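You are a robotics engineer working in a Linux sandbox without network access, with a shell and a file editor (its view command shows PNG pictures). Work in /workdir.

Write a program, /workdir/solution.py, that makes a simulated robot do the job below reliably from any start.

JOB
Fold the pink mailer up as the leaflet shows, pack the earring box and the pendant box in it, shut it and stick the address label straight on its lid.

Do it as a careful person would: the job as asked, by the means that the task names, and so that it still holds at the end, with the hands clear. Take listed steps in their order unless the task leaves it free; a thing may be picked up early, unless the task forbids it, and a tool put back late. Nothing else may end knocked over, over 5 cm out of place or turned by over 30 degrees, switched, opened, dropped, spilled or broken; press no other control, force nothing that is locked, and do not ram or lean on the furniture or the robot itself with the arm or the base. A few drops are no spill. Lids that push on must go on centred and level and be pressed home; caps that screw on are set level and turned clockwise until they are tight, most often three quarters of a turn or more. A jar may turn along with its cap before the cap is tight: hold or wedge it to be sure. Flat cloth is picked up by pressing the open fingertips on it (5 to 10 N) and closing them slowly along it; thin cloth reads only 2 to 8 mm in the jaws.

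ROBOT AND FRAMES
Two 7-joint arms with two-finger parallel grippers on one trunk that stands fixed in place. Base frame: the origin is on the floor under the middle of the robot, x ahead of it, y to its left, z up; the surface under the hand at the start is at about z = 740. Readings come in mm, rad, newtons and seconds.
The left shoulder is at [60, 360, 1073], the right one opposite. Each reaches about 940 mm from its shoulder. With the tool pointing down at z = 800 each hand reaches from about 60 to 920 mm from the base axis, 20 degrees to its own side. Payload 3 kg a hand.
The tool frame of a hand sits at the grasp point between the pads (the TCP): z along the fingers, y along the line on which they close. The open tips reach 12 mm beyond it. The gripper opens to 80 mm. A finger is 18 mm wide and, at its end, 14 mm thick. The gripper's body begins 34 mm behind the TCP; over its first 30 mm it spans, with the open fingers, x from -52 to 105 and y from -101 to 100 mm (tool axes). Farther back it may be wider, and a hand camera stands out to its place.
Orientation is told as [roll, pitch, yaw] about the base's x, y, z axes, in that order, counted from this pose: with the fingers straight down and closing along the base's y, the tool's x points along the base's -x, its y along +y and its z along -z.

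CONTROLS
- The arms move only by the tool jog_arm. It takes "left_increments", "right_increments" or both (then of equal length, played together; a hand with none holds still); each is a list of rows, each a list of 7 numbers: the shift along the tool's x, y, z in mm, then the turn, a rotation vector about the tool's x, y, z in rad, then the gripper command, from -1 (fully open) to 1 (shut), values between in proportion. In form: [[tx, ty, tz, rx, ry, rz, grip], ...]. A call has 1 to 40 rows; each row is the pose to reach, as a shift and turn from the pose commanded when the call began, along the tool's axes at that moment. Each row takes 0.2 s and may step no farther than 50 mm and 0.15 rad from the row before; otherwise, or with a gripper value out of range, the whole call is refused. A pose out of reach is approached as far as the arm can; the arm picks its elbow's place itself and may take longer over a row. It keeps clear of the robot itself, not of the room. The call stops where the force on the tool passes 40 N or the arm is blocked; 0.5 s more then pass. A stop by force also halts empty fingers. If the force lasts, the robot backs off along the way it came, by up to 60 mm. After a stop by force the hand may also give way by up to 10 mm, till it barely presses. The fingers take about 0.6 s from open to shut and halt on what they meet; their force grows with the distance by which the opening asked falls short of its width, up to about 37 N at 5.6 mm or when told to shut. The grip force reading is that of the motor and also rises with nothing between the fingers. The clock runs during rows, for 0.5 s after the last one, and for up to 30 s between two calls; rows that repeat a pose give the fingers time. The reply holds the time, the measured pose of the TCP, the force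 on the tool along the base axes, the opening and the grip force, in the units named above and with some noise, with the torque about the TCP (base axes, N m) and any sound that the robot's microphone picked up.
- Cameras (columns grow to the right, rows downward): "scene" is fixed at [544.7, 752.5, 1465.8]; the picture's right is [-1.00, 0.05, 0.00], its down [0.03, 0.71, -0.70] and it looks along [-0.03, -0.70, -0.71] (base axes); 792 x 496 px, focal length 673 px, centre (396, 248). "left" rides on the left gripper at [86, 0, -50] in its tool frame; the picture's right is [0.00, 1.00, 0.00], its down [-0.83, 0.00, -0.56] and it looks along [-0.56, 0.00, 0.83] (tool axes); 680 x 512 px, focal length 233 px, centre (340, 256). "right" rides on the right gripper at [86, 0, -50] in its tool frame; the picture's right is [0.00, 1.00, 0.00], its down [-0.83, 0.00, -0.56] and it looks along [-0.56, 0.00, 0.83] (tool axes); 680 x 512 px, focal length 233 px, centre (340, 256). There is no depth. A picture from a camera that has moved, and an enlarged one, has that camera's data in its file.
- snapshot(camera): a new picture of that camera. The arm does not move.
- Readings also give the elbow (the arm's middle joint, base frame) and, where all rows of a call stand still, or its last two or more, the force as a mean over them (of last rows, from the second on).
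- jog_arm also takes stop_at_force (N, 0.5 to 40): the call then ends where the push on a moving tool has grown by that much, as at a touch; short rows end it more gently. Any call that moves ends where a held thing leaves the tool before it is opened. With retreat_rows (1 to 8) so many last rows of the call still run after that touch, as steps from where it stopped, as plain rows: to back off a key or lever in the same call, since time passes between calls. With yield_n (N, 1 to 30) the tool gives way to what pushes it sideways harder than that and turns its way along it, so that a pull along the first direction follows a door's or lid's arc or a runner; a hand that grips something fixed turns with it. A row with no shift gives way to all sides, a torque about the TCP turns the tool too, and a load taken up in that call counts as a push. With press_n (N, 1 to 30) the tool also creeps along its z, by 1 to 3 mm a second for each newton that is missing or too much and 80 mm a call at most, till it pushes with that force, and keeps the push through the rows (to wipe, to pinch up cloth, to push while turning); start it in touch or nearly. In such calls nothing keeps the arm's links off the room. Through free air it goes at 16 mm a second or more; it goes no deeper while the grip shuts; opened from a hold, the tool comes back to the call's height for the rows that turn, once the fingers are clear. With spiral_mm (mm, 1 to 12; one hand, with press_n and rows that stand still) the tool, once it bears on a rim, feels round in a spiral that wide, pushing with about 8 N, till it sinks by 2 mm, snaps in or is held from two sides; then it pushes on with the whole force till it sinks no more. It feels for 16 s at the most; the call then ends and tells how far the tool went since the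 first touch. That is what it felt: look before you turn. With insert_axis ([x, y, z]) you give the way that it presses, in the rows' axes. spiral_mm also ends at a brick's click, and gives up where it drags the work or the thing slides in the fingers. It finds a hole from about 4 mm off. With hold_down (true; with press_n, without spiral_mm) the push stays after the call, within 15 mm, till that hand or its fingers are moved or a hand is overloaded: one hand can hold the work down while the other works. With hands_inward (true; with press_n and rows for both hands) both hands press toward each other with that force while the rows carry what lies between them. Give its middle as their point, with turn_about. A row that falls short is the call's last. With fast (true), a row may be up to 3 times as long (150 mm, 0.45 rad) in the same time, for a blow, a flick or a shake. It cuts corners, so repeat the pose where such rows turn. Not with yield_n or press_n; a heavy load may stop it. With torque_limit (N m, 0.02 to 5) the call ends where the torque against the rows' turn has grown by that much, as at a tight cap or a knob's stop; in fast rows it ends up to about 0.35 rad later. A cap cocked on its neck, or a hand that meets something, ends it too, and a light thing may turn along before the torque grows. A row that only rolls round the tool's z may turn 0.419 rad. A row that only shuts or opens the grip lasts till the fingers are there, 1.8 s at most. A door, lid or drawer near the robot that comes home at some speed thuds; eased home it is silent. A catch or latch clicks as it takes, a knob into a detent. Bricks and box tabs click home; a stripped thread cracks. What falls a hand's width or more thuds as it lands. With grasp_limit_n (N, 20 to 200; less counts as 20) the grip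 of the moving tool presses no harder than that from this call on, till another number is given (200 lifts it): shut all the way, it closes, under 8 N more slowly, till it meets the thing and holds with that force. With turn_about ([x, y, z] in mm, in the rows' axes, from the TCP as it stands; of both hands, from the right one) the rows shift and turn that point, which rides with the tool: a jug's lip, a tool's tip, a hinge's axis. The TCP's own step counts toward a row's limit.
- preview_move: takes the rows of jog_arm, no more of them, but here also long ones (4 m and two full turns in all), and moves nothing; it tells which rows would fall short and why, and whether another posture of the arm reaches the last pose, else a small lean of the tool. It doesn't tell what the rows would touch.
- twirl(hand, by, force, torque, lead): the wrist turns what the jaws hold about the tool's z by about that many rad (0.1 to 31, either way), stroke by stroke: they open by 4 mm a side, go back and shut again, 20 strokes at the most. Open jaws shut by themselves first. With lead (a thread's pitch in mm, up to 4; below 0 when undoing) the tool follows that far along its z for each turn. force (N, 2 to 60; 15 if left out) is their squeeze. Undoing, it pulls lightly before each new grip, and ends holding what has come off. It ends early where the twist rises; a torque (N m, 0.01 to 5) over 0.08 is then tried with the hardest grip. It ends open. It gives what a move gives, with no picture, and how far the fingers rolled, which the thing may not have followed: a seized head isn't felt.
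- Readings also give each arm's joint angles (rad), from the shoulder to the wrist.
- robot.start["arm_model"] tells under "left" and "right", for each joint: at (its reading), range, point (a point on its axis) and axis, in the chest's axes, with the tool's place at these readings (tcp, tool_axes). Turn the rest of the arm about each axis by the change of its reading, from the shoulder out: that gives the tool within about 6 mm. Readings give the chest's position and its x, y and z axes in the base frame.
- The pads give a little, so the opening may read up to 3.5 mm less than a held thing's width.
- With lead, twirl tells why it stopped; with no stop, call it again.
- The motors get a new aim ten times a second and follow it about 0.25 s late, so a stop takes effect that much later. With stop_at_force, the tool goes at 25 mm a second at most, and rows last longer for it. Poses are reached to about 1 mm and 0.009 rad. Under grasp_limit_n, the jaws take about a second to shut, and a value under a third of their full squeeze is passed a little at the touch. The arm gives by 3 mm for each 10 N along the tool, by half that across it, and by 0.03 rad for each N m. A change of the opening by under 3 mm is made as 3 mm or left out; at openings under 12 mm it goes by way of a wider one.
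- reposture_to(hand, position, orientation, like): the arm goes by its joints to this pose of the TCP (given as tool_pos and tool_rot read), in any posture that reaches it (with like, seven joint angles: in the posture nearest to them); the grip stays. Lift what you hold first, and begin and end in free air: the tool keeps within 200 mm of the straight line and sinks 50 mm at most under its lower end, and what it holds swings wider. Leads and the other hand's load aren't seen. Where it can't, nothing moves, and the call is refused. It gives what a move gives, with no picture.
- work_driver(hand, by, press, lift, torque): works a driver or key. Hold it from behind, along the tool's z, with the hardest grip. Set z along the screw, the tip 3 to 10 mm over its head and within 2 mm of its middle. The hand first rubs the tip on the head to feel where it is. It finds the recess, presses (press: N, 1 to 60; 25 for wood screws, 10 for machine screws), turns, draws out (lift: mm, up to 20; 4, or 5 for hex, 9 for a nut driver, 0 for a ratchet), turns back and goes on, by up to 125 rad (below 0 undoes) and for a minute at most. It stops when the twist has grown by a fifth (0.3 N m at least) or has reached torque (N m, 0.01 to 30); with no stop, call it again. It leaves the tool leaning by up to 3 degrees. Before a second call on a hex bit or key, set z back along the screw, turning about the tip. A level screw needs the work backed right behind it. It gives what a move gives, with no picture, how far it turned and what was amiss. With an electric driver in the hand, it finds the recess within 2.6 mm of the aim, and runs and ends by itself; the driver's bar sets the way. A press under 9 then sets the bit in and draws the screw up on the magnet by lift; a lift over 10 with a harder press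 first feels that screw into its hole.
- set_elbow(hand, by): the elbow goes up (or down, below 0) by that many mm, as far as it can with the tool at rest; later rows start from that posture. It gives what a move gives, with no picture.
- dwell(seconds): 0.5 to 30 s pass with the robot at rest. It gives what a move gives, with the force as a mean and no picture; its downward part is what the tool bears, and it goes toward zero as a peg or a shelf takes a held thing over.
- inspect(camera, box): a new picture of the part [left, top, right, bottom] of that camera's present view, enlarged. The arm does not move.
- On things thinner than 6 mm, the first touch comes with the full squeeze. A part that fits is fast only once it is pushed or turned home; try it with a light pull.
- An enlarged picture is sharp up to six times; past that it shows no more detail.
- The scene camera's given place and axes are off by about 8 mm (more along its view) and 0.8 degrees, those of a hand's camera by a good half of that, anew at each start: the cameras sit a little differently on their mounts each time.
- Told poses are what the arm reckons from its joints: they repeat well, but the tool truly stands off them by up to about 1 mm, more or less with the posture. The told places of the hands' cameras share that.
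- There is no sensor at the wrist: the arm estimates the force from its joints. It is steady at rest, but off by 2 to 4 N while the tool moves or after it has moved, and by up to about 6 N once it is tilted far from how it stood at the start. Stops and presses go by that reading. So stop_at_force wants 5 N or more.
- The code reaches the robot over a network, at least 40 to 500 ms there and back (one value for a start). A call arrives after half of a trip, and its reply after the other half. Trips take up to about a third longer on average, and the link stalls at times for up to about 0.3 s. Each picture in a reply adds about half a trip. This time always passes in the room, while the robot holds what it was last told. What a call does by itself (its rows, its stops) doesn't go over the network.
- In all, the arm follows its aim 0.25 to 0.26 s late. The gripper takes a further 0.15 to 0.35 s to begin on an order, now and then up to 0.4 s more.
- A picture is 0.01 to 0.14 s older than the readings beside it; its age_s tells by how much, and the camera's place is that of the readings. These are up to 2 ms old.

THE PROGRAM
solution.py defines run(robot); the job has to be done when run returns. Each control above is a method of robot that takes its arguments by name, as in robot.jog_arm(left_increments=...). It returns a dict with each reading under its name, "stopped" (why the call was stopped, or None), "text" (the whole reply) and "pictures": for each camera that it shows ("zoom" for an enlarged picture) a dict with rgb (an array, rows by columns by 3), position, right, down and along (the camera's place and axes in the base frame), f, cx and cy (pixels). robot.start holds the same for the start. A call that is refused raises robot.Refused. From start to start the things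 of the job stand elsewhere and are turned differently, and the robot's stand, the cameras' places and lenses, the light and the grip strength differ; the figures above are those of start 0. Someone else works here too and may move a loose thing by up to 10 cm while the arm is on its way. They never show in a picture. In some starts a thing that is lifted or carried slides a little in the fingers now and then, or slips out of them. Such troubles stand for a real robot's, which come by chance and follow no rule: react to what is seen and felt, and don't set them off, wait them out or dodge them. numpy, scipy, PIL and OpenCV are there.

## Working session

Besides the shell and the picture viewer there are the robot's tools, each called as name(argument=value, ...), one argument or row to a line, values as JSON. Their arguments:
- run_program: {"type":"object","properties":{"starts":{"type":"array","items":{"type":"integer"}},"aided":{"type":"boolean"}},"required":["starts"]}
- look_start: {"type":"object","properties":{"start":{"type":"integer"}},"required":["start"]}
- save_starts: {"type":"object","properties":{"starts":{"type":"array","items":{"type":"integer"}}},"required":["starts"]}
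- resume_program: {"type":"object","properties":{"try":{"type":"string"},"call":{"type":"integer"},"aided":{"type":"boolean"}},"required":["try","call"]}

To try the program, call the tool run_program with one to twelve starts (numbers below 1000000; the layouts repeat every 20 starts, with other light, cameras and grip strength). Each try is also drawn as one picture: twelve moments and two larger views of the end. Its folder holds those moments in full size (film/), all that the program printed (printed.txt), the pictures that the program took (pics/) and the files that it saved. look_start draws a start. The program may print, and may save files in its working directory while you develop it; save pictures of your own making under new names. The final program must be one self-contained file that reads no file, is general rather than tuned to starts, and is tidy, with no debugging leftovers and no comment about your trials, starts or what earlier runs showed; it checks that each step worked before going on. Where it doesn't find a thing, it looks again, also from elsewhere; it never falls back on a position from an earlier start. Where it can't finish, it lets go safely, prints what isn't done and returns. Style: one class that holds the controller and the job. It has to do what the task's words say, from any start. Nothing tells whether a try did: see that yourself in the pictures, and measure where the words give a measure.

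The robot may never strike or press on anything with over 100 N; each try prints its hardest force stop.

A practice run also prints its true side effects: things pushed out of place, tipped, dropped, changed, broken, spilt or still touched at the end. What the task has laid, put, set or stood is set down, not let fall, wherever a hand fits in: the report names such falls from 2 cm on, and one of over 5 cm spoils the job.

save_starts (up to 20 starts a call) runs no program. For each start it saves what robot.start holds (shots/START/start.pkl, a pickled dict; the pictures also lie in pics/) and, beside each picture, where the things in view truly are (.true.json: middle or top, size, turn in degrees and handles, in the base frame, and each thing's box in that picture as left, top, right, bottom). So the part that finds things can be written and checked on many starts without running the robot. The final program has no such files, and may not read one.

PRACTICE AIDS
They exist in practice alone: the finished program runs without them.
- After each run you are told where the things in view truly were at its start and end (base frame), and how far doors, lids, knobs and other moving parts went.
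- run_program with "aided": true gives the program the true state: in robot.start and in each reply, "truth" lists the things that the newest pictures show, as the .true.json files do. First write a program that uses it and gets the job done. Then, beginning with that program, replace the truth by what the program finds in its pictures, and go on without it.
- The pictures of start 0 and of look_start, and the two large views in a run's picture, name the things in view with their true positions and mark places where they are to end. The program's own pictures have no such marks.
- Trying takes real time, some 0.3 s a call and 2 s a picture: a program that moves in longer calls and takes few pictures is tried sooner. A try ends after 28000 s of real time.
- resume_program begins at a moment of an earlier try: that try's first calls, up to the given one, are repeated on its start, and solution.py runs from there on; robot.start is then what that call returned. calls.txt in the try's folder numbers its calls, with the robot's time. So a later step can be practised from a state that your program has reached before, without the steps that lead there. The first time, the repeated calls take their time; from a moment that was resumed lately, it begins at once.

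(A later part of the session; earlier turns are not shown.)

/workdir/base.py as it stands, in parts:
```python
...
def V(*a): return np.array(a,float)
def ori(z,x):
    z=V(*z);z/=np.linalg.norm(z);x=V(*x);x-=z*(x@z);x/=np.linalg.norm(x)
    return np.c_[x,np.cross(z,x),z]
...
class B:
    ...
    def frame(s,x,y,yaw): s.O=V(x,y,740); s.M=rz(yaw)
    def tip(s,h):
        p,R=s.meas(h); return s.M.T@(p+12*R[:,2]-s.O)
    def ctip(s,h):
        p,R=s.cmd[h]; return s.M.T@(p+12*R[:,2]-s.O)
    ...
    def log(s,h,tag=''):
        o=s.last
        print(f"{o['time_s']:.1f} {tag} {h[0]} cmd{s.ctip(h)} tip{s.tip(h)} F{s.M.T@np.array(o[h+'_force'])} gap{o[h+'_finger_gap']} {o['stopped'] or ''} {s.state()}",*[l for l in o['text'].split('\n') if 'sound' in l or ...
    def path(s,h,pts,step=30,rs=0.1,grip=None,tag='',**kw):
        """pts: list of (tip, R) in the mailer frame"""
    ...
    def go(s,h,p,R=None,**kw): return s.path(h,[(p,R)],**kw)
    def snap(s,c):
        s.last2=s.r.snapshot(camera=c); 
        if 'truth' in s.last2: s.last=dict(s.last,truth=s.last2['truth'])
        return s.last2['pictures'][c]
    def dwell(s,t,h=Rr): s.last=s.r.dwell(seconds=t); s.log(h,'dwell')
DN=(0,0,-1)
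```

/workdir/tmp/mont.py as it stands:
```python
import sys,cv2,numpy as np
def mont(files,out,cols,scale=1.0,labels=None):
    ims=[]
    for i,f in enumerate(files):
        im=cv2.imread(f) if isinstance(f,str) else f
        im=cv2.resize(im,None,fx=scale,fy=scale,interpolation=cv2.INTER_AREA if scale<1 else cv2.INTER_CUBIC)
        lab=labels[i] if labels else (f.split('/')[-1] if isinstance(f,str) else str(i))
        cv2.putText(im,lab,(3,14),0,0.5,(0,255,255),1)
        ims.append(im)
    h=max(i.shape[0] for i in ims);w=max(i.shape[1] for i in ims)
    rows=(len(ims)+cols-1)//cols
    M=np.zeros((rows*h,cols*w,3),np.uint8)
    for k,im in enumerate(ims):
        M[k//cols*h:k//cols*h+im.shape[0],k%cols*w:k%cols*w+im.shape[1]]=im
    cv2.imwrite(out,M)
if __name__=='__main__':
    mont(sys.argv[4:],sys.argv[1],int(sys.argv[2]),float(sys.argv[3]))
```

```bash
cd /workdir
cat > /tmp/x.py <<'E'
def run(robot):
    b=B(robot); b.frame(478,-8,-92.5)
    b.go(Rr,(50,0,100),ori(DN,(0,-1,0)),grip=1)
    b.go(Rr,(50,0,7)); b.go(Rr,(50,0,-5),step=1.5)
    R=ori((np.sin(np.radians(4)),0,-1),(0,-1,0))
    out=R[:,1]*np.sign(-R[0,1])*40
    def pad(u,z): return V(u,0,z)-out
    b.go(L,pad(-218,130),R,grip=-1)
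    b.go(L,pad(-218,6)); b.go(L,pad(-218,1.3),step=2)
    b.snap(L)
    for rep in range(2):
        u=-207.5
        b.go(L,pad(u,1.3),step=2)
        for dz in (4,7,10,14,20,30,40):
            b.go(L,pad(u+127-np.sqrt(127**2-dz**2),dz),step=2)
        b.snap(L)
        b.go(L,pad(-220,40))
        b.go(L,pad(-218,6)); b.go(L,pad(-218,1.3),step=2)
    b.snap(L)
E
cat base.py /tmp/x.py > solution.py
```

```text
(no output)
```

run_program(
  starts=[17],
  aided=true,
)

```text
start 17: the program ran to its end; ended at 39 s after 32 calls; force stops 0; side effects: order box is still touched; picture: runs/009_start17/film.png
truly, at the start (base frame, mm): pink mailer middle [478.0, -8.0, 741.0], turned -93.0 degrees; earring box middle [499.0, 317.0, 760.0], turned -87.0 degrees; pink mailer inside top [482.0, -8.0, 743.0], turned -93.0 degrees; pendant box middle [609.0, 323.0, 760.0], turned -87.0 degrees; address label middle [530.0, -325.0, 815.0], turned -87.0 degrees; order board middle [559.0, 320.0, 745.0], turned -87.0 degrees; label feeder middle [573.0, -323.0, 777.0], turned -87.0 degrees; pink mailer right lid wing middle [642.0, -110.0, 741.0], turned to 0.0 degrees (shut 90.0, open 0.0); pink mailer right back ear middle [557.0, -115.0, 741.0], turned to 0.0 degrees (shut 90.0, open 0.0); pink mailer left inner wall middle [486.0, 173.0, 741.0], turned to 0.0 degrees (shut 90.0, open 0.0); pink mailer right inner wall middle [470.0, -189.0, 741.0], turned to 0.0 degrees (shut 90.0, open 0.0); pink mailer right wall top middle [472.0, -156.0, 741.0], turned to 0.0 degrees (shut 90.0, open 0.0); pink mailer right outer wall middle [473.0, -122.0, 741.0], turned to -0.0 degrees (shut 90.0, open 0.0); pink mailer lid middle [645.0, -15.0,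 741.0], turned to -0.0 degrees (shut 90.0, open 0.0); pink mailer left wall top middle [485.0, 140.0, 741.0], turned to 0.0 degrees (shut 90.0, open 0.0); pink mailer back wall middle [563.0, -12.0, 741.0], turned to -0.0 degrees (shut 90.0, open 0.0)
truly, at the end (base frame, mm): pink mailer middle [479.0, -8.0, 741.0], turned -92.0 degrees; earring box middle [499.0, 317.0, 760.0], turned -87.0 degrees; pink mailer inside top [483.0, -8.0, 743.0], turned -92.0 degrees; pendant box middle [609.0, 323.0, 760.0], turned -87.0 degrees; address label middle [530.0, -325.0, 815.0], turned -87.0 degrees; pink mailer left inner wall middle [487.0, 173.0, 742.0], turned to 0.2 degrees (shut 90.0, open 0.0); pink mailer left wall top middle [485.0, 140.0, 742.0], turned to 0.0 degrees (shut 90.0, open 0.0); pink mailer right outer wall middle [474.0, -122.0, 742.0], turned to 0.0 degrees (shut 90.0, open 0.0); pink mailer left outer wall middle [484.0, 106.0, 742.0], turned to 0.5 degrees (shut 90.0, open 0.0); pink mailer right wall top middle [472.0, -156.0, 742.0], turned to -0.0 degrees (shut 90.0, open 0.0); pink mailer back wall middle [563.0, -12.0, 741.0], turned to 0.0 degrees (shut 90.0, open 0.0); pink mailer front wall middle [395.0, -4.0, 742.0], turned to 0.0 degrees (shut 90.0, open 0.0); pink mailer right back ear middle [557.0, -115.0, 742.0], turned to 0.0 degrees (shut 90.0, open 0.0); pink mailer right front ear middle [391.0, -108.0, 742.0], turned to 0.0 degrees (shut 90.0, open 0.0); pink mailer left front ear middle [400.0, 99.0, 742.0], turned to 0.0 degrees (shut 90.0, open 0.0); pink mailer left back ear middle [566.0, 92.0, 742.0], turned to 0.0 degrees (shut 90.0, open 0.0)
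truly, parts that move: pink mailer right lid wing turns from 90 (shut) to 0 (open) degrees: 0 at the start, 0 to 0 on the way, 0 at the end; pink mailer right back ear turns from 90 (shut) to 0 (open) degrees: 0 at the start, 0 to 0 on the way, 0 at the end; pink mailer left inner wall turns from 90 (shut) to 0 (open) degrees: 0 at the start, 0 to 10.4 on the way, 0.2 at the end; pink mailer right inner wall turns from 90 (shut) to 0 (open) degrees: 0 at the start, 0 to 0 on the way, -0 at the end; pink mailer right wall top turns from 90 (shut) to 0 (open) degrees: 0 at the start, 0 to 0 on the way, -0 at the end; pink mailer right outer wall turns from 90 (shut) to 0 (open) degrees: -0 at the start, -0 to -0 on the way, 0 at the end; pink mailer lid turns from 90 (shut) to 0 (open) degrees: -0 at the start, -0 to -0 on the way, -0 at the end; pink mailer left wall top turns from 90 (shut) to 0 (open) degrees: 0 at the start, -0.1 to 11 on the way, 0 at the end
```

```bash
/workdir/lg
```

```text
/workdir/runs/009_start17/
2.6 r cmd[ 50. -0. 100.] tip[50.2 0. 99.6] F[0.5 1. 0.2] gap0.0 M=478,-8,741,-93,0
4.0 r cmd[50. -0. 7.] tip[50.4 -0.4 7. ] F[ 0.2 0.2 -0.4] gap0.0 M=478,-8,741,-93,0
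6.2 r cmd[50. -0. -5.] tip[50.1 0.1 3.1] F[ 4.9 -6.2 19.5] gap0.0 M=478,-8,741,-93,0
8.7 l cmd[-178.1 0. 132.8] tip[-177.7 -0.3 132.5] F[ 0.5 -2.9 1.1] gap80.0 M=478,-8,741,-93,0
10.2 l cmd[-178.1 0. 8.8] tip[-178.3 -0.4 8.7] F[ 1.2 -2.6 1.8] gap80.0 M=478,-8,741,-93,0
11.4 l cmd[-178.1 0. 4.1] tip[-177.7 -0.7 4.2] F[-0.2 -1.1 0.9] gap80.0 M=478,-8,741,-93,0
13.3 l cmd[-167.6 -0. 4.1] tip[-170.3 0.6 4.1] F[-6.1 0.4 1. ] gap80.0 M=478,-8,741,-92,0
14.3 l cmd[-167.5 0. 6.8] tip[-170.1 0.4 6.5] F[-5. -1.6 0.3] gap80.0 M=478,-8,741,-92,0 low=1
15.2 l cmd[-167.4 -0. 9.8] tip[-169.8 0.2 10.2] F[-5.4 -0. -0.2] gap80.0 M=478,-8,741,-92,0 liw=1 low=1 lwt=2
16.2 l cmd[-167.2 -0. 12.8] tip[-169.7 0.2 12.4] F[-5.8 -1. 1.1] gap80.0 M=478,-8,741,-92,0 liw=2 low=2 lwt=2
17.4 l cmd[-166.8 0. 16.8] tip[-169.3 0.2 17. ] F[-4.6 -1.1 -0.6] gap80.0 M=478,-8,741,-92,0 liw=4 low=2 lwt=4
18.8 l cmd[-166. 0. 22.8] tip[-168.2 0.2 22.5] F[-4.3 -0.4 -0.3] gap80.0 M=478,-8,741,-92,0 liw=5 low=3 lwt=5
20.5 l cmd[-164. 0. 32.8] tip[-163.6 -0.2 32.8] F[ 0.4 -1.3 -0.8] gap80.0 M=478,-8,741,-92,0
22.3 l cmd[-161.1 0. 42.8] tip[-160.8 0.2 42.7] F[-1.2 -2.4 -0.3] gap80.0 M=478,-8,741,-92,0
23.2 l cmd[-180.1 0. 42.8] tip[-179.8 -0.2 43.2] F[ 1. -2.1 0.8] gap80.0 M=478,-8,741,-92,0
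24.2 l cmd[-178.1 0. 8.8] tip[-178.1 0.3 9.3] F[ 0.8 -3.8 1.1] gap80.0 M=478,-8,741,-92,0
25.4 l cmd[-178.1 0. 4.1] tip[-177.9 -0.4 4.1] F[ 1.1 -2.4 1.8] gap80.0 M=479,-8,741,-92,0
27.1 l cmd[-167.6 -0. 4.1] tip[-170.1 0.1 3.9] F[-6.4 -3.2 3.2] gap80.0 M=479,-8,741,-92,0
28.1 l cmd[-167.5 0. 6.8] tip[-170.2 0.2 6.9] F[-8.1 -0.9 1.2] gap80.0 M=479,-8,741,-92,0 low=1
29.1 l cmd[-167.4 -0. 9.8] tip[-169.9 -0. 9.6] F[-7.8 -3.9 0.7] gap80.0 M=479,-8,741,-92,0 liw=1 low=2 lwt=1
30.1 l cmd[-167.2 -0. 12.8] tip[-169.8 -0. 12.7] F[-6.3 -1.2 -0.3] gap80.0 M=479,-8,741,-92,0 liw=2 low=2 lwt=3
31.2 l cmd[-166.8 0. 16.8] tip[-168.9 0.1 17.3] F[-5.8 -2.1 0. ] gap80.0 M=479,-8,741,-92,0 liw=4 low=2 lwt=4
32.6 l cmd[-166. 0. 22.8] tip[-168. 0.2 22.9] F[-4.1 -1. 1.5] gap80.0 M=479,-8,741,-92,0 liw=6 low=3 lwt=6
34.4 l cmd[-164. 0. 32.8] tip[-165.6 0.1 32.7] F[-3.6 -1.1 2.7] gap80.0 M=479,-8,741,-92,0 liw=8 low=5 lwt=8
36.1 l cmd[-161.1 0. 42.8] tip[-161.8 0. 43.4] F[-3.7 -1. 1.6] gap80.0 M=479,-8,741,-92,0 liw=10 low=8 lwt=11
37.0 l cmd[-180.1 0. 42.8] tip[-179.6 -0.4 42.7] F[ 1.3 -2. -0.8] gap80.0 M=479,-8,741,-92,0
38.0 l cmd[-178.1 0. 8.8] tip[-177.1 0.3 9.2] F[-0.4 -0.9 -0.7] gap80.0 M=479,-8,741,-92,0
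39.2 l cmd[-178.1 0. 4.1] tip[-177.6 -0.4 4.4] F[ 3.2 -1.5 1. ] gap80.0 M=479,-8,741,-92,0
```

```bash
cd /workdir
cat > /tmp/x.py <<'E'
def run(robot):
    b=B(robot); b.frame(478,-8,-92.5)
    b.go(L,(-130,0,100),ori(DN,(0,-1,0)),grip=1)
    b.go(L,(-130,0,7)); b.go(L,(-130,0,-5),step=1.5)
    R=ori((0,np.sin(np.radians(4)),-1),(1,0,0))
    out=R[:,1]*np.sign(-R[1,1])*40
    def pad(v,z): return V(35,v,z)-out
    b.go(Rr,pad(-124,130),R,grip=-1)
    b.go(Rr,pad(-124,6)); b.go(Rr,pad(-124,1.3),step=2)
    b.snap(Rr)
    def arc(a,r=59):
        a=np.radians(a); return pad(-54.4-r*np.cos(a),max(1.3,r*np.sin(a)-10*min(1,a)**2))
    b.go(Rr,arc(0),step=2)
    b.path(Rr,[(arc(a),None) for a in range(3,31,3)])
    b.path(Rr,[(arc(a),None) for a in range(33,61,3)])
    b.snap(Rr)
    b.go(Rr,pad(-124,35),step=5)
    b.dwell(2)
    for v in (-54,-35,-15):
        b.go(Rr,pad(-110,25),step=8)
        b.path(Rr,[(pad(-80,30),None),(pad(v,40 if v<-20 else 33),None)],step=5)
        b.snap(Rr)
        b.go(Rr,pad(-124,35),step=8)
        b.dwell(3)
    b.dwell(20)
    b.snap(L)
E
cat base.py /tmp/x.py > solution.py
```

```text
(no output)
```

run_program(
  starts=[17],
  aided=true,
)

```text
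start 17: the program ran to its end; ended at 81 s after 30 calls; force stops 0; side effects: order box left side is still touched; picture: runs/010_start17/film.png
truly, at the start (base frame, mm): pink mailer middle [478.0, -8.0, 741.0], turned -93.0 degrees; earring box middle [499.0, 317.0, 760.0], turned -87.0 degrees; pink mailer inside top [482.0, -8.0, 743.0], turned -93.0 degrees; pendant box middle [609.0, 323.0, 760.0], turned -87.0 degrees; address label middle [530.0, -325.0, 815.0], turned -87.0 degrees; order board middle [559.0, 320.0, 745.0], turned -87.0 degrees; label feeder middle [573.0, -323.0, 777.0], turned -87.0 degrees; pink mailer right lid wing middle [642.0, -110.0, 741.0], turned to 0.0 degrees (shut 90.0, open 0.0); pink mailer right back ear middle [557.0, -115.0, 741.0], turned to 0.0 degrees (shut 90.0, open 0.0); pink mailer left inner wall middle [486.0, 173.0, 741.0], turned to 0.0 degrees (shut 90.0, open 0.0); pink mailer right inner wall middle [470.0, -189.0, 741.0], turned to 0.0 degrees (shut 90.0, open 0.0); pink mailer right wall top middle [472.0, -156.0, 741.0], turned to 0.0 degrees (shut 90.0, open 0.0); pink mailer right outer wall middle [473.0, -122.0, 741.0], turned to -0.0 degrees (shut 90.0, open 0.0); pink mailer lid middle [645.0, -15.0, 741.0], turned to -0.0 degrees (shut 90.0, open 0.0); pink mailer left wall top middle [485.0, 140.0, 741.0], turned to 0.0 degrees (shut 90.0, open 0.0); pink mailer back wall middle [563.0, -12.0, 741.0], turned to -0.0 degrees (shut 90.0, open 0.0)
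truly, at the end (base frame, mm): pink mailer middle [479.0, -9.0, 741.0], turned -92.0 degrees; earring box middle [499.0, 317.0, 760.0], turned -87.0 degrees; pink mailer inside top [483.0, -9.0, 743.0], turned -92.0 degrees; pendant box middle [609.0, 323.0, 760.0], turned -87.0 degrees; address label middle [530.0, -325.0, 815.0], turned -87.0 degrees; pink mailer left outer wall middle [484.0, 105.0, 741.0], turned to -0.0 degrees (shut 90.0, open 0.0); pink mailer left wall top middle [485.0, 139.0, 741.0], turned to 0.3 degrees (shut 90.0, open 0.0); pink mailer left inner wall middle [487.0, 172.0, 742.0], turned to -0.0 degrees (shut 90.0, open 0.0); pink mailer front wall middle [395.0, -5.0, 742.0], turned to 0.2 degrees (shut 90.0, open 0.0); pink mailer right front ear middle [392.0, -109.0, 742.0], turned to -0.0 degrees (shut 90.0, open 0.0); pink mailer left front ear middle [400.0, 98.0, 742.0], turned to 0.0 degrees (shut 90.0, open 0.0); pink mailer left back ear middle [566.0, 92.0, 742.0], turned to 0.0 degrees (shut 90.0, open 0.0); pink mailer right outer wall middle [474.0, -123.0, 741.0], turned to -0.0 degrees (shut 90.0, open 0.0); pink mailer right wall top middle [473.0, -156.0, 741.0], turned to 0.0 degrees (shut 90.0, open 0.0); pink mailer back wall middle [564.0, -12.0, 741.0], turned to -0.0 degrees (shut 90.0, open 0.0); pink mailer left lid wing middle [651.0, 79.0, 742.0], turned to 0.0 degrees (shut 90.0, open 0.0)
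truly, parts that move: pink mailer right lid wing turns from 90 (shut) to 0 (open) degrees: 0 at the start, 0 to 0 on the way, 0 at the end; pink mailer right back ear turns from 90 (shut) to 0 (open) degrees: 0 at the start, 0 to 0 on the way, 0 at the end; pink mailer left inner wall turns from 90 (shut) to 0 (open) degrees: 0 at the start, 0 to 0 on the way, -0 at the end; pink mailer right inner wall turns from 90 (shut) to 0 (open) degrees: 0 at the start, 0 to 0 on the way, 0 at the end; pink mailer right wall top turns from 90 (shut) to 0 (open) degrees: 0 at the start, 0 to 0 on the way, 0 at the end; pink mailer right outer wall turns from 90 (shut) to 0 (open) degrees: -0 at the start, -0 to -0 on the way, -0 at the end; pink mailer lid turns from 90 (shut) to 0 (open) degrees: -0 at the start, -0 to -0 on the way, 0 at the end; pink mailer left wall top turns from 90 (shut) to 0 (open) degrees: 0 at the start, 0 to 0.3 on the way, 0.3 at the end
```

```bash
/workdir/lg
```

```text
/workdir/runs/010_start17/
2.6 l cmd[-130. 0. 100.] tip[-129.8 -0. 99.4] F[-0.7 -1.2 1.2] gap0.0 M=478,-8,741,-93,0
4.0 l cmd[-130. 0. 7.] tip[-129.7 0.7 6.8] F[-0.1 -1.6 1.4] gap0.0 M=478,-8,741,-93,0
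6.2 l cmd[-130. 0. -5.] tip[-129.9 0.2 3. ] F[-3. -7.5 22.9] gap0.0 M=478,-8,741,-93,0
9.9 r cmd[ 35. -84.1 132.8] tip[ 35.4 -84.8 133.1] F[-0.3 0.2 0.4] gap80.0 M=478,-8,741,-93,0
11.5 r cmd[ 35. -84.1 8.8] tip[ 35.4 -84.2 9.9] F[1. 0.1 0.3] gap80.0 M=478,-8,741,-93,0
12.7 r cmd[ 35. -84.1 4.1] tip[ 34.8 -84.7 4.8] F[ 0.2 -0.4 0.1] gap80.0 M=478,-8,741,-93,0
14.6 r cmd[ 35. -73.5 4.1] tip[ 35.5 -74. 4.5] F[ 0.4 -2.5 0.7] gap80.0 M=479,-8,741,-92,0
17.1 r cmd[ 35. -65.6 29.5] tip[ 35.3 -65.4 30.4] F[-0.4 0.7 -1.2] gap80.0 M=479,-8,741,-92,0
19.7 r cmd[ 35. -44. 43.9] tip[ 34.8 -44.2 44.4] F[ 0. -0.7 -1.8] gap80.0 M=479,-8,741,-92,0
22.2 r cmd[ 35. -84.1 37.8] tip[ 34.8 -83.9 38.8] F[0.2 0.6 0. ] gap80.0 M=479,-8,741,-92,0
24.7 dwell r cmd[ 35. -84.1 37.8] tip[ 34.9 -84. 38.6] F[ 0.1 0.5 -0.1] gap80.0 M=479,-8,741,-92,0
25.9 r cmd[ 35. -70.1 27.8] tip[ 35.3 -70.1 28.1] F[ 0.9 0.3 -0.7] gap80.0 M=479,-8,741,-92,0
29.1 r cmd[ 35. -14.1 42.8] tip[ 35.7 -13.9 43.2] F[-0.1 -0.4 -0.3] gap80.0 M=479,-8,741,-92,0
31.6 r cmd[ 35. -84.1 37.8] tip[ 34.9 -83.8 38.8] F[ 0.6 0.4 -0.8] gap80.0 M=479,-8,741,-92,0
35.1 dwell r cmd[ 35. -84.1 37.8] tip[ 35. -83.8 38.6] F[ 0.6 0.4 -0.6] gap80.0 M=479,-8,741,-92,0
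36.3 r cmd[ 35. -70.1 27.8] tip[ 35. -70.4 28.1] F[-0.4 -0.6 -0.5] gap80.0 M=479,-8,741,-92,0
40.3 r cmd[35. 4.9 42.8] tip[35.5 5.1 43.2] F[ 0.6 0.2 -0.8] gap80.0 M=479,-8,741,-92,0
43.4 r cmd[ 35. -84.1 37.8] tip[ 34.9 -84.1 39.2] F[1. 1. 0.2] gap80.0 M=479,-9,741,-92,0
46.9 dwell r cmd[ 35. -84.1 37.8] tip[ 35.1 -84.2 38.9] F[1. 1.1 0.2] gap80.0 M=479,-9,741,-92,0
48.1 r cmd[ 35. -70.1 27.8] tip[ 35.2 -70.4 28.5] F[ 0.4 -0.6 0.7] gap80.0 M=479,-9,741,-92,0
53.0 r cmd[35. 24.9 35.8] tip[35.2 24.7 36.6] F[ 1.3 -0.8 -1.3] gap80.0 M=479,-9,741,-92,0
56.5 r cmd[ 35. -84.1 37.8] tip[ 35.5 -83.8 38.8] F[ 0.1 0.7 -0.6] gap80.0 M=479,-9,741,-92,0
60.1 dwell r cmd[ 35. -84.1 37.8] tip[ 35.6 -83.9 38.5] F[ 0.2 0.6 -0.6] gap80.0 M=479,-9,741,-92,0
80.6 dwell r cmd[ 35. -84.1 37.8] tip[ 35.6 -83.9 38.5] F[ 0.1 0.6 -0.5] gap80.0 M=479,-9,741,-92,0
```

```bash
cd /workdir; cat > /tmp/x.py <<'E'
def run(robot):
    b=B(robot); b.frame(478,-8,-92.5)
    b.go(L,(-130,0,100),ori(DN,(0,-1,0)),grip=1)
    b.go(L,(-130,0,7)); b.go(L,(-130,0,-5),step=1.5)
    R=ori((0,np.sin(np.radians(3.5)),-1),(1,0,0))
    out=R[:,1]*np.sign(-R[1,1])*40
    def pad(v,z): return V(35,v,z)-out
    b.go(Rr,pad(-121,130),R,grip=-1)
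    b.go(Rr,pad(-121,6)); b.go(Rr,pad(-121,0.2),step=2)
    b.snap(Rr)
    v=-113
    for k in range(4):
        b.go(Rr,pad(v,0.2),step=2)
        d=b.ctip(Rr)[1]-b.tip(Rr)[1]
        if d>2.2: break
        v+=3-d
    r=-54.4-v
    def arc(a):
        a=np.radians(a); return pad(-54.4-r*np.cos(a),max(.2,r*np.sin(a)-10*min(1,a)**2))
    for a0 in (0,15,30,45):
        b.path(Rr,[(arc(a),None) for a in range(a0+3,a0+16,3)])
    b.snap(Rr)
    b.go(Rr,pad(-124,35),step=5)
    b.dwell(2)
    for v in (-54,-35,-15):
        b.go(Rr,pad(-110,25),step=8)
        b.path(Rr,[(pad(-80,30),None),(pad(v,40 if v<-20 else 33),None)],step=5)
        b.snap(Rr)
        b.go(Rr,pad(-124,35),step=8)
        b.dwell(3)
    b.dwell(10)
    b.snap(L)
E
cat base.py /tmp/x.py > solution.py
```

```text
(no output)
```

run_program(
  starts=[17],
  aided=true,
)

```text
start 17: the program ran to its end; ended at 73 s after 34 calls; force stops 0; side effects: order box left side is still touched; picture: runs/011_start17/film.png
truly, at the start (base frame, mm): pink mailer middle [478.0, -8.0, 741.0], turned -93.0 degrees; earring box middle [499.0, 317.0, 760.0], turned -87.0 degrees; pink mailer inside top [482.0, -8.0, 743.0], turned -93.0 degrees; pendant box middle [609.0, 323.0, 760.0], turned -87.0 degrees; address label middle [530.0, -325.0, 815.0], turned -87.0 degrees; order board middle [559.0, 320.0, 745.0], turned -87.0 degrees; label feeder middle [573.0, -323.0, 777.0], turned -87.0 degrees; pink mailer right lid wing middle [642.0, -110.0, 741.0], turned to 0.0 degrees (shut 90.0, open 0.0); pink mailer right back ear middle [557.0, -115.0, 741.0], turned to 0.0 degrees (shut 90.0, open 0.0); pink mailer left inner wall middle [486.0, 173.0, 741.0], turned to 0.0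 degrees (shut 90.0, open 0.0); pink mailer right inner wall middle [470.0, -189.0, 741.0], turned to 0.0 degrees (shut 90.0, open 0.0); pink mailer right wall top middle [472.0, -156.0, 741.0], turned to 0.0 degrees (shut 90.0, open 0.0); pink mailer right outer wall middle [473.0, -122.0, 741.0], turned to -0.0 degrees (shut 90.0, open 0.0); pink mailer lid middle [645.0, -15.0, 741.0], turned to -0.0 degrees (shut 90.0, open 0.0); pink mailer left wall top middle [485.0, 140.0, 741.0], turned to 0.0 degrees (shut 90.0, open 0.0); pink mailer back wall middle [563.0, -12.0, 741.0], turned to -0.0 degrees (shut 90.0, open 0.0)
truly, at the end (base frame, mm): pink mailer middle [483.0, -9.0, 742.0], turned -91.0 degrees; earring box middle [499.0, 317.0, 760.0], turned -87.0 degrees; pink mailer inside top [487.0, -9.0, 743.0], turned -91.0 degrees; pendant box middle [609.0, 323.0, 760.0], turned -87.0 degrees; address label middle [530.0, -325.0, 815.0], turned -87.0 degrees; pink mailer left outer wall middle [486.0, 105.0, 741.0], turned to -0.0 degrees (shut 90.0, open 0.0); pink mailer left wall top middle [486.0, 139.0, 741.0], turned to 0.3 degrees (shut 90.0, open 0.0); pink mailer left inner wall middle [487.0, 172.0, 742.0], turned to -0.0 degrees (shut 90.0, open 0.0); pink mailer front wall middle [399.0, -7.0, 742.0], turned to 0.7 degrees (shut 90.0, open 0.0); pink mailer right front ear middle [397.0, -111.0, 742.0], turned to -0.0 degrees (shut 90.0, open 0.0); pink mailer left front ear middle [402.0, 97.0, 742.0], turned to 1.2 degrees (shut 90.0, open 0.0); pink mailer left back ear middle [569.0, 93.0, 742.0], turned to 1.2 degrees (shut 90.0, open 0.0); pink mailer right outer wall middle [480.0, -123.0, 742.0], turned to 0.1 degrees (shut 90.0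, open 0.0); pink mailer right wall top middle [479.0, -157.0, 742.0], turned to -0.1 degrees (shut 90.0, open 0.0); pink mailer back wall middle [568.0, -11.0, 742.0], turned to -0.0 degrees (shut 90.0, open 0.0); pink mailer left lid wing middle [653.0, 81.0, 742.0], turned to 1.3 degrees (shut 90.0, open 0.0)
truly, parts that move: pink mailer right lid wing turns from 90 (shut) to 0 (open) degrees: 0 at the start, 0 to 0 on the way, 0 at the end; pink mailer right back ear turns from 90 (shut) to 0 (open) degrees: 0 at the start, 0 to 0 on the way, -0 at the end; pink mailer left inner wall turns from 90 (shut) to 0 (open) degrees: 0 at the start, 0 to 0 on the way, -0 at the end; pink mailer right inner wall turns from 90 (shut) to 0 (open) degrees: 0 at the start, -0.1 to 0 on the way, -0.1 at the end; pink mailer right wall top turns from 90 (shut) to 0 (open) degrees: 0 at the start, -0.1 to 0 on the way, -0.1 at the end; pink mailer right outer wall turns from 90 (shut) to 0 (open) degrees: -0 at the start, -0 to 0.1 on the way, 0.1 at the end; pink mailer lid turns from 90 (shut) to 0 (open) degrees: -0 at the start, -0 to -0 on the way, -0 at the end; pink mailer left wall top turns from 90 (shut) to 0 (open) degrees: 0 at the start, 0 to 0.3 on the way, 0.3 at the end
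```

```bash
/workdir/lg
```

```text
/workdir/runs/011_start17/
2.6 l cmd[-130. 0. 100.] tip[-129.7 0.3 99.8] F[-0.5 -1.3 0.8] gap0.0 M=478,-8,741,-93,0
4.0 l cmd[-130. 0. 7.] tip[-129.6 -0.2 7.1] F[ 0.1 -0.9 1.5] gap0.0 M=478,-8,741,-93,0
6.1 l cmd[-130. 0. -5.] tip[-129.5 -0.2 3. ] F[-3.5 -6.6 22.4] gap0.0 M=478,-8,741,-93,0
9.9 r cmd[ 35. -81.1 132.4] tip[ 35.2 -81.6 133.3] F[-0.7 0.2 0.3] gap80.0 M=478,-8,741,-93,0
11.5 r cmd[ 35. -81.1 8.4] tip[ 35.2 -81.6 9.3] F[1. 0.4 0.5] gap80.0 M=478,-8,741,-93,0
12.7 r cmd[ 35. -81.1 2.6] tip[ 35. -81.1 3.5] F[ 0.2 -0.9 0.1] gap80.0 M=478,-8,741,-93,0
14.1 r cmd[ 35. -73.1 2.6] tip[ 35.1 -74. 3.4] F[ 1.1 -8. 6.2] gap80.0 M=479,-8,742,-92,0
15.1 r cmd[ 35. -71. 2.6] tip[ 35.8 -72.5 3.2] F[ 2.1 -5.9 1.5] gap80.0 M=480,-9,742,-92,0
15.9 r cmd[ 35. -69.5 2.6] tip[ 36.1 -72. 3.2] F[ 2. -6.2 1.9] gap80.0 M=481,-9,741,-92,0
17.4 r cmd[ 35. -67.7 16. ] tip[ 35.1 -67.5 16.1] F[-0.2 -0.1 -0.6] gap80.0 M=483,-9,742,-91,0 fw=1 lbe=1 lfe=1
19.0 r cmd[ 35. -62.2 27.2] tip[ 35.3 -62.3 27.6] F[ 0.5 0.2 -1.3] gap80.0 M=483,-9,742,-91,0 fw=1 lbe=1 lfe=1
20.6 r cmd[ 35. -53.4 35.2] tip[ 34.9 -53.9 35.2] F[-0.3 0.5 0.1] gap80.0 M=483,-9,742,-91,0 fw=1 lbe=1 lfe=1
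22.1 r cmd[ 35. -42. 40.1] tip[ 34.9 -41.9 40.8] F[-0.2 -0.6 -0.5] gap80.0 M=483,-9,742,-91,0 fw=1 lbe=1 lfe=1
24.6 r cmd[ 35. -84.1 37.4] tip[ 35. -84.4 37.5] F[-0.5 0.3 0.3] gap80.0 M=483,-9,742,-91,0 fw=1 lbe=1 lfe=1 llw=1
27.2 dwell r cmd[ 35. -84.1 37.4] tip[ 35. -84.3 37.5] F[-0.4 0.3 0.3] gap80.0 M=483,-9,742,-91,0 fw=1 lbe=1 lfe=1 llw=1
28.4 r cmd[ 35. -70.1 27.4] tip[ 34.9 -70.4 27.7] F[-0.1 -0.6 0.6] gap80.0 M=483,-9,742,-91,0 fw=1 lbe=1 lfe=1
31.6 r cmd[ 35. -14.1 42.4] tip[ 35.4 -14. 42.2] F[ 0.3 -0.2 -0.5] gap80.0 M=483,-9,742,-91,0 fw=1 lbe=1 lfe=1
34.0 r cmd[ 35. -84.1 37.4] tip[ 35.1 -84.1 37.4] F[0.4 0.2 0.1] gap80.0 M=483,-9,742,-91,0 fw=1 lbe=1 lfe=1 llw=1
37.6 dwell r cmd[ 35. -84.1 37.4] tip[ 35.1 -84.4 37.6] F[0.4 0. 0. ] gap80.0 M=483,-9,742,-91,0 fw=1 lbe=1 lfe=1 llw=1
38.8 r cmd[ 35. -70.1 27.4] tip[ 35.2 -70.4 28.2] F[-0.7 -0.6 -0.8] gap80.0 M=483,-9,742,-91,0 fw=1 lbe=1 lfe=1
42.8 r cmd[35. 4.9 42.4] tip[35.3 4.7 43.3] F[ 0.6 -0.1 -0.7] gap80.0 M=483,-9,742,-91,0 fw=1 lbe=1 lfe=1
45.8 r cmd[ 35. -84.1 37.4] tip[ 34.9 -83.8 37.7] F[-0.3 1. 0.4] gap80.0 M=483,-9,742,-91,0 fw=1 lbe=1 lfe=1 llw=1
49.4 dwell r cmd[ 35. -84.1 37.4] tip[ 34.8 -83.7 37.9] F[-0.3 0.8 0.2] gap80.0 M=483,-9,742,-91,0 fw=1 lbe=1 lfe=1 llw=1
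50.6 r cmd[ 35. -70.1 27.4] tip[ 35.3 -70.3 28. ] F[ 0.1 -0.6 -0.5] gap80.0 M=483,-9,742,-91,0 fw=1 lbe=1 lfe=1
55.3 r cmd[35. 24.9 35.4] tip[35.3 24.9 36.3] F[-0.2 -0.3 -0.2] gap80.0 M=483,-9,742,-91,0 fw=1 lbe=1 lfe=1
58.8 r cmd[ 35. -84.1 37.4] tip[ 35.3 -83.8 38.1] F[-0.1 0.8 -0.6] gap80.0 M=483,-9,742,-91,0 fw=1 lbe=1 lfe=1 llw=1
62.4 dwell r cmd[ 35. -84.1 37.4] tip[ 35.3 -84.2 37.9] F[-0.1 0.7 -0.4] gap80.0 M=483,-9,742,-91,0 fw=1 lbe=1 lfe=1 llw=1
72.9 dwell r cmd[ 35. -84.1 37.4] tip[ 35.3 -84.2 37.9] F[-0. 0.7 -0.4] gap80.0 M=483,-9,742,-91,0 fw=1 lbe=1 lfe=1 llw=1
```

```bash
cd /workdir; cat > /tmp/x.py <<'E'
def run(robot):
    b=B(robot); b.frame(478,-8,-92.5)
    b.go(Rr,(70,0,100),ori((-.2,0,-1),(1,0,0)),grip=1)
    b.go(Rr,(70,0,9)); b.go(Rr,(70,0,-3),step=1.5)
    R=ori((np.sin(np.radians(4)),0,-1),(0,-1,0))
    out=R[:,1]*np.sign(-R[0,1])*40
    def pad(u,z): return V(u,0,z)-out
    b.go(L,pad(-218,130),R,grip=-1)
    b.go(L,pad(-218,6)); b.go(L,pad(-218,.8),step=2)
    b.snap(L)
    b.go(L,pad(-207.5,.8),step=2)
    def arc(a,r=95):
        a=np.radians(a); return pad(-207.3+r-r*np.cos(a),r*np.sin(a)-8*min(1,a)**2)
    for a0 in (0,14,28,42,56):
        b.path(L,[(arc(a),None) for a in range(a0+2,a0+15,2)])
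    b.snap(L)
    b.go(L,pad(-220,75),step=8); b.dwell(3,L)
    b.snap(L)
    b.go(L,(-240,0,80),ori((.3,0,-1),(-1,0,0)),grip=1)
    b.go(L,(-235,0,15)); 
    for p in [(-150,35),(-120,50),(-90,55),(-70,50),(-55,40)]:
        b.go(L,(p[0],0,p[1]),step=6); b.snap(L)
        b.go(L,(p[0]-70,0,p[1]-10),step=10); b.dwell(2,L)
    b.dwell(15,L)
E
cat base.py /tmp/x.py > solution.py
```

```text
(no output)
```

run_program(
  starts=[17],
  aided=true,
)

```text
start 17: the program ran to its end; ended at 94 s after 40 calls; force stops 0; side effects: order box is still touched; picture: runs/012_start17/film.png
truly, at the start (base frame, mm): pink mailer middle [478.0, -8.0, 741.0], turned -93.0 degrees; earring box middle [499.0, 317.0, 760.0], turned -87.0 degrees; pink mailer inside top [482.0, -8.0, 743.0], turned -93.0 degrees; pendant box middle [609.0, 323.0, 760.0], turned -87.0 degrees; address label middle [530.0, -325.0, 815.0], turned -87.0 degrees; order board middle [559.0, 320.0, 745.0], turned -87.0 degrees; label feeder middle [573.0, -323.0, 777.0], turned -87.0 degrees; pink mailer right lid wing middle [642.0, -110.0, 741.0], turned to 0.0 degrees (shut 90.0, open 0.0); pink mailer right back ear middle [557.0, -115.0, 741.0], turned to 0.0 degrees (shut 90.0, open 0.0); pink mailer left inner wall middle [486.0, 173.0, 741.0], turned to 0.0 degrees (shut 90.0, open 0.0); pink mailer right inner wall middle [470.0, -189.0, 741.0], turned to 0.0 degrees (shut 90.0, open 0.0); pink mailer right wall top middle [472.0, -156.0, 741.0], turned to 0.0 degrees (shut 90.0, open 0.0); pink mailer right outer wall middle [473.0, -122.0, 741.0], turned to -0.0 degrees (shut 90.0, open 0.0); pink mailer lid middle [645.0, -15.0, 741.0], turned to -0.0 degrees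 (shut 90.0, open 0.0); pink mailer left wall top middle [485.0, 140.0, 741.0], turned to 0.0 degrees (shut 90.0, open 0.0); pink mailer back wall middle [563.0, -12.0, 741.0], turned to -0.0 degrees (shut 90.0, open 0.0)
truly, at the end (base frame, mm): pink mailer middle [479.0, -8.0, 742.0], turned -92.0 degrees; earring box middle [499.0, 317.0, 760.0], turned -87.0 degrees; pink mailer inside top [483.0, -8.0, 743.0], turned -92.0 degrees; pendant box middle [609.0, 323.0, 760.0], turned -87.0 degrees; address label middle [530.0, -325.0, 815.0], turned -87.0 degrees; pink mailer left outer wall middle [484.0, 106.0, 742.0], turned to -0.0 degrees (shut 90.0, open 0.0); pink mailer right outer wall middle [474.0, -122.0, 742.0], turned to 0.0 degrees (shut 90.0, open 0.0); pink mailer left wall top middle [485.0, 140.0, 742.0], turned to 12.4 degrees (shut 90.0, open 0.0); pink mailer left inner wall middle [487.0, 172.0, 749.0], turned to -1.5 degrees (shut 90.0, open 0.0); pink mailer right wall top middle [473.0, -156.0, 742.0], turned to -0.0 degrees (shut 90.0, open 0.0); pink mailer right back ear middle [558.0, -115.0, 742.0], turned to 0.0 degrees (shut 90.0, open 0.0); pink mailer right front ear middle [392.0, -108.0, 742.0], turned to 0.0 degrees (shut 90.0, open 0.0); pink mailer left front ear middle [400.0, 99.0, 742.0], turned to -0.0 degrees (shut 90.0, open 0.0); pink mailer left back ear middle [566.0, 92.0, 742.0], turned to -0.0 degrees (shut 90.0, open 0.0); pink mailer right inner wall middle [471.0, -189.0, 742.0], turned to -0.0 degrees (shut 90.0, open 0.0); pink mailer back wall middle [564.0, -11.0, 742.0], turned to 0.0 degrees (shut 90.0, open 0.0)
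truly, parts that move: pink mailer right lid wing turns from 90 (shut) to 0 (open) degrees: 0 at the start, 0 to 0 on the way, 0 at the end; pink mailer right back ear turns from 90 (shut) to 0 (open) degrees: 0 at the start, 0 to 0 on the way, 0 at the end; pink mailer left inner wall turns from 90 (shut) to 0 (open) degrees: 0 at the start, -1.5 to 15 on the way, -1.5 at the end; pink mailer right inner wall turns from 90 (shut) to 0 (open) degrees: 0 at the start, 0 to 0 on the way, -0 at the end; pink mailer right wall top turns from 90 (shut) to 0 (open) degrees: 0 at the start, 0 to 0 on the way, -0 at the end; pink mailer right outer wall turns from 90 (shut) to 0 (open) degrees: -0 at the start, -0 to -0 on the way, 0 at the end; pink mailer lid turns from 90 (shut) to 0 (open) degrees: -0 at the start, -0 to -0 on the way, 0 at the end; pink mailer left wall top turns from 90 (shut) to 0 (open) degrees: 0 at the start, 0 to 34.2 on the way, 12.4 at the end
```

```bash
/workdir/lg
```

```text
/workdir/runs/012_start17/
3.8 r cmd[ 70. -0. 100.] tip[ 69.9 0.2 100.2] F[ 1.3 0.3 -0.4] gap0.0 M=478,-8,741,-93,0
5.2 r cmd[70. -0. 9.] tip[69.9 -0.1 9.5] F[1.2 0.1 0.2] gap0.0 M=478,-8,741,-93,0
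7.3 r cmd[70. -0. -3.] tip[70.5 0.2 4.5] F[ 3.3 -4.7 18.9] gap0.0 M=478,-8,741,-93,0
9.7 l cmd[-178.1 0. 132.8] tip[-178. -0.2 133.1] F[-1.2 -2.5 3.6] gap80.0 M=478,-8,741,-93,0
11.3 l cmd[-178.1 0. 8.8] tip[-177.8 -0.4 9.2] F[ 0.4 -0.6 0.9] gap80.0 M=478,-8,741,-93,0
12.5 l cmd[-178.1 0. 3.6] tip[-177.6 -0.6 3.9] F[ 0.5 -1.1 1.6] gap80.0 M=478,-8,741,-93,0
14.4 l cmd[-167.6 -0. 3.6] tip[-170.3 0.1 3.6] F[-5.1 -1.4 3.1] gap80.0 M=478,-8,741,-92,0
16.3 l cmd[-164.6 0. 25.3] tip[-167. -0.1 25.2] F[-5.1 -1.1 1.1] gap80.0 M=478,-8,741,-92,0 liw=8 low=2 lwt=8
18.3 l cmd[-156.3 -0. 45.5] tip[-157.9 0.1 45.7] F[-5.4 -2.2 1.1] gap80.0 M=478,-8,741,-92,0 liw=15 low=4 lwt=17
20.3 l cmd[-143. 0. 62.1] tip[-143.9 0.1 61.9] F[-1.8 -0.6 1.5] gap80.0 M=478,-8,741,-92,0 liw=15 low=5 lwt=34
22.2 l cmd[-125.5 0. 73.9] tip[-125.1 0.4 74.5] F[-1.5 -2.8 1.3] gap80.0 M=478,-8,742,-92,0 liw=-2 lwt=12
24.2 l cmd[-104.9 0. 84.1] tip[-104.6 0.3 84.2] F[ 0.1 -3.4 0.6] gap80.0 M=478,-8,742,-92,0 liw=-2 lwt=12
26.9 l cmd[-180.1 0. 77.8] tip[-180.3 0.2 77.5] F[ 1. -1.6 3.8] gap80.0 M=478,-8,742,-92,0 liw=-2 lwt=12
30.4 dwell l cmd[-180.1 0. 77.8] tip[-180.1 -0.1 77.7] F[ 1. -1.6 3.8] gap80.0 M=478,-8,742,-92,0 liw=-2 lwt=12
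34.3 l cmd[-240. -0. 80.] tip[-239.9 0.1 79.8] F[ 2.5 -2.5 2.3] gap0.0 M=479,-8,742,-92,0 liw=-2 lwt=12
35.5 l cmd[-235. 0. 15.] tip[-234.8 0.1 15. ] F[ 0.7 -1.6 2.2] gap0.0 M=479,-8,742,-92,0 liw=-2 lwt=12
39.1 l cmd[-150. 0. 35.] tip[-149.8 0.3 34.9] F[ 1.2 -2.3 -0.1] gap0.0 M=479,-8,742,-92,0 liw=-2 lwt=12
41.4 l cmd[-220. -0. 25.] tip[-219.1 -0.1 25.1] F[ 4.3 -0.3 -0.1] gap0.0 M=479,-8,742,-92,0 liw=-2 lwt=12
43.9 dwell l cmd[-220. -0. 25.] tip[-219.3 -0. 25.2] F[ 3.6 -0.2 -0.4] gap0.0 M=479,-8,742,-92,0 liw=-2 lwt=12
48.1 l cmd[-120. -0. 50.] tip[-120. 0.1 49.7] F[ 0.7 -2.9 -0.1] gap0.0 M=479,-8,742,-92,0 liw=-2 lwt=12
50.4 l cmd[-190. -0. 40.] tip[-189.5 0.1 39.7] F[ 1.9 -3.3 -1.3] gap0.0 M=479,-8,742,-92,0 liw=-2 lwt=12
53.0 dwell l cmd[-190. -0. 40.] tip[-189.5 -0.1 39.8] F[ 1.7 -2.3 -1.4] gap0.0 M=479,-8,742,-92,0 liw=-2 lwt=12
56.9 l cmd[-90. -0. 55.] tip[-89.4 -0.7 54.9] F[-0.8 -1.3 1.9] gap0.0 M=479,-8,742,-92,0 liw=-2 lwt=12
59.2 l cmd[-160. -0. 45.] tip[-159.7 0.1 44.5] F[ 1.5 -0.6 1.1] gap0.0 M=479,-8,742,-92,0 liw=-2 lwt=12
61.8 dwell l cmd[-160. -0. 45.] tip[-159.6 -0.1 44.7] F[ 1.5 -0.6 1.1] gap0.0 M=479,-8,742,-92,0 liw=-2 lwt=12
65.5 l cmd[-70. 0. 50.] tip[-70. 0.2 50.1] F[-1.8 -0.8 -0.2] gap0.0 M=479,-8,742,-92,0 lwt=12
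67.8 l cmd[-140. -0. 40.] tip[-139.4 -0.1 40.1] F[ 0.4 -2.2 0.5] gap0.0 M=479,-8,742,-92,0 liw=-2 lwt=12
70.3 dwell l cmd[-140. -0. 40.] tip[-139.4 0.2 40.2] F[ 0.4 -2.2 0.5] gap0.0 M=479,-8,742,-92,0 liw=-2 lwt=12
73.9 l cmd[-55. -0. 40.] tip[-54.7 -0.1 39.9] F[-0.7 -0. 1.4] gap0.0 M=479,-8,742,-92,0 lwt=12
76.2 l cmd[-125. 0. 30.] tip[-124.3 -0.5 30.3] F[ 1. -2.8 -0.3] gap0.0 M=479,-8,742,-92,0 liw=-2 lwt=12
78.8 dwell l cmd[-125. 0. 30.] tip[-124.2 -0.5 30.2] F[ 0.9 -2.8 -0.2] gap0.0 M=479,-8,742,-92,0 liw=-2 lwt=12
94.3 dwell l cmd[-125. 0. 30.] tip[-124.2 -0.5 30.2] F[ 0.8 -2.8 -0.3] gap0.0 M=479,-8,742,-92,0 liw=-2 lwt=12
```

```bash
cd /workdir
sed -n 14,20p runs/012_start17/calls.txt; cat > /tmp/x.py <<'E'
def run(robot):
    b=B(robot); b.frame(478.5,-8,-92.3)
    R=ori((np.sin(np.radians(4)),0,-1),(0,-1,0))
    out=R[:,1]*np.sign(-R[0,1])*40
    def pad(u,z): return V(u,0,z)-out
    b.go(L,pad(-218,10),R); b.go(L,pad(-218,2),step=3)
    def arc(a,r=121):
        a=np.radians(a); return pad(-83-r*np.cos(a),max(2,r*np.sin(a)-10))
    b.go(L,pad(-206,2),step=3)
    for a0 in (6,26,46,66):
        b.path(L,[(arc(a),None) for a in range(a0+2,a0+21,2)])
    b.snap(L)
    b.go(L,pad(-170,70),step=8); b.dwell(3,L)
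    b.go(L,(-180,0,150))
    b.go(L,(-200,0,150),ori((.0,0,-1),(-1,0,0)),grip=1)
    b.go(L,(-200,0,35))
    for p in [(-110,35),(-92,35),(-80,35),(-70,35)]:
        b.go(L,(p[0],0,p[1]),step=6); b.snap(L)
        b.go(L,(p[0]-35,0,p[1]),step=6); b.dwell(2,L)
    b.dwell(15,L)
E
cat base.py /tmp/x.py > solution.py
```

```text
14 24.3 s snapshot
15 26.9 s jog_arm
16 30.4 s dwell
17 30.5 s snapshot
18 34.3 s jog_arm
19 35.5 s jog_arm
20 39.1 s jog_arm
```

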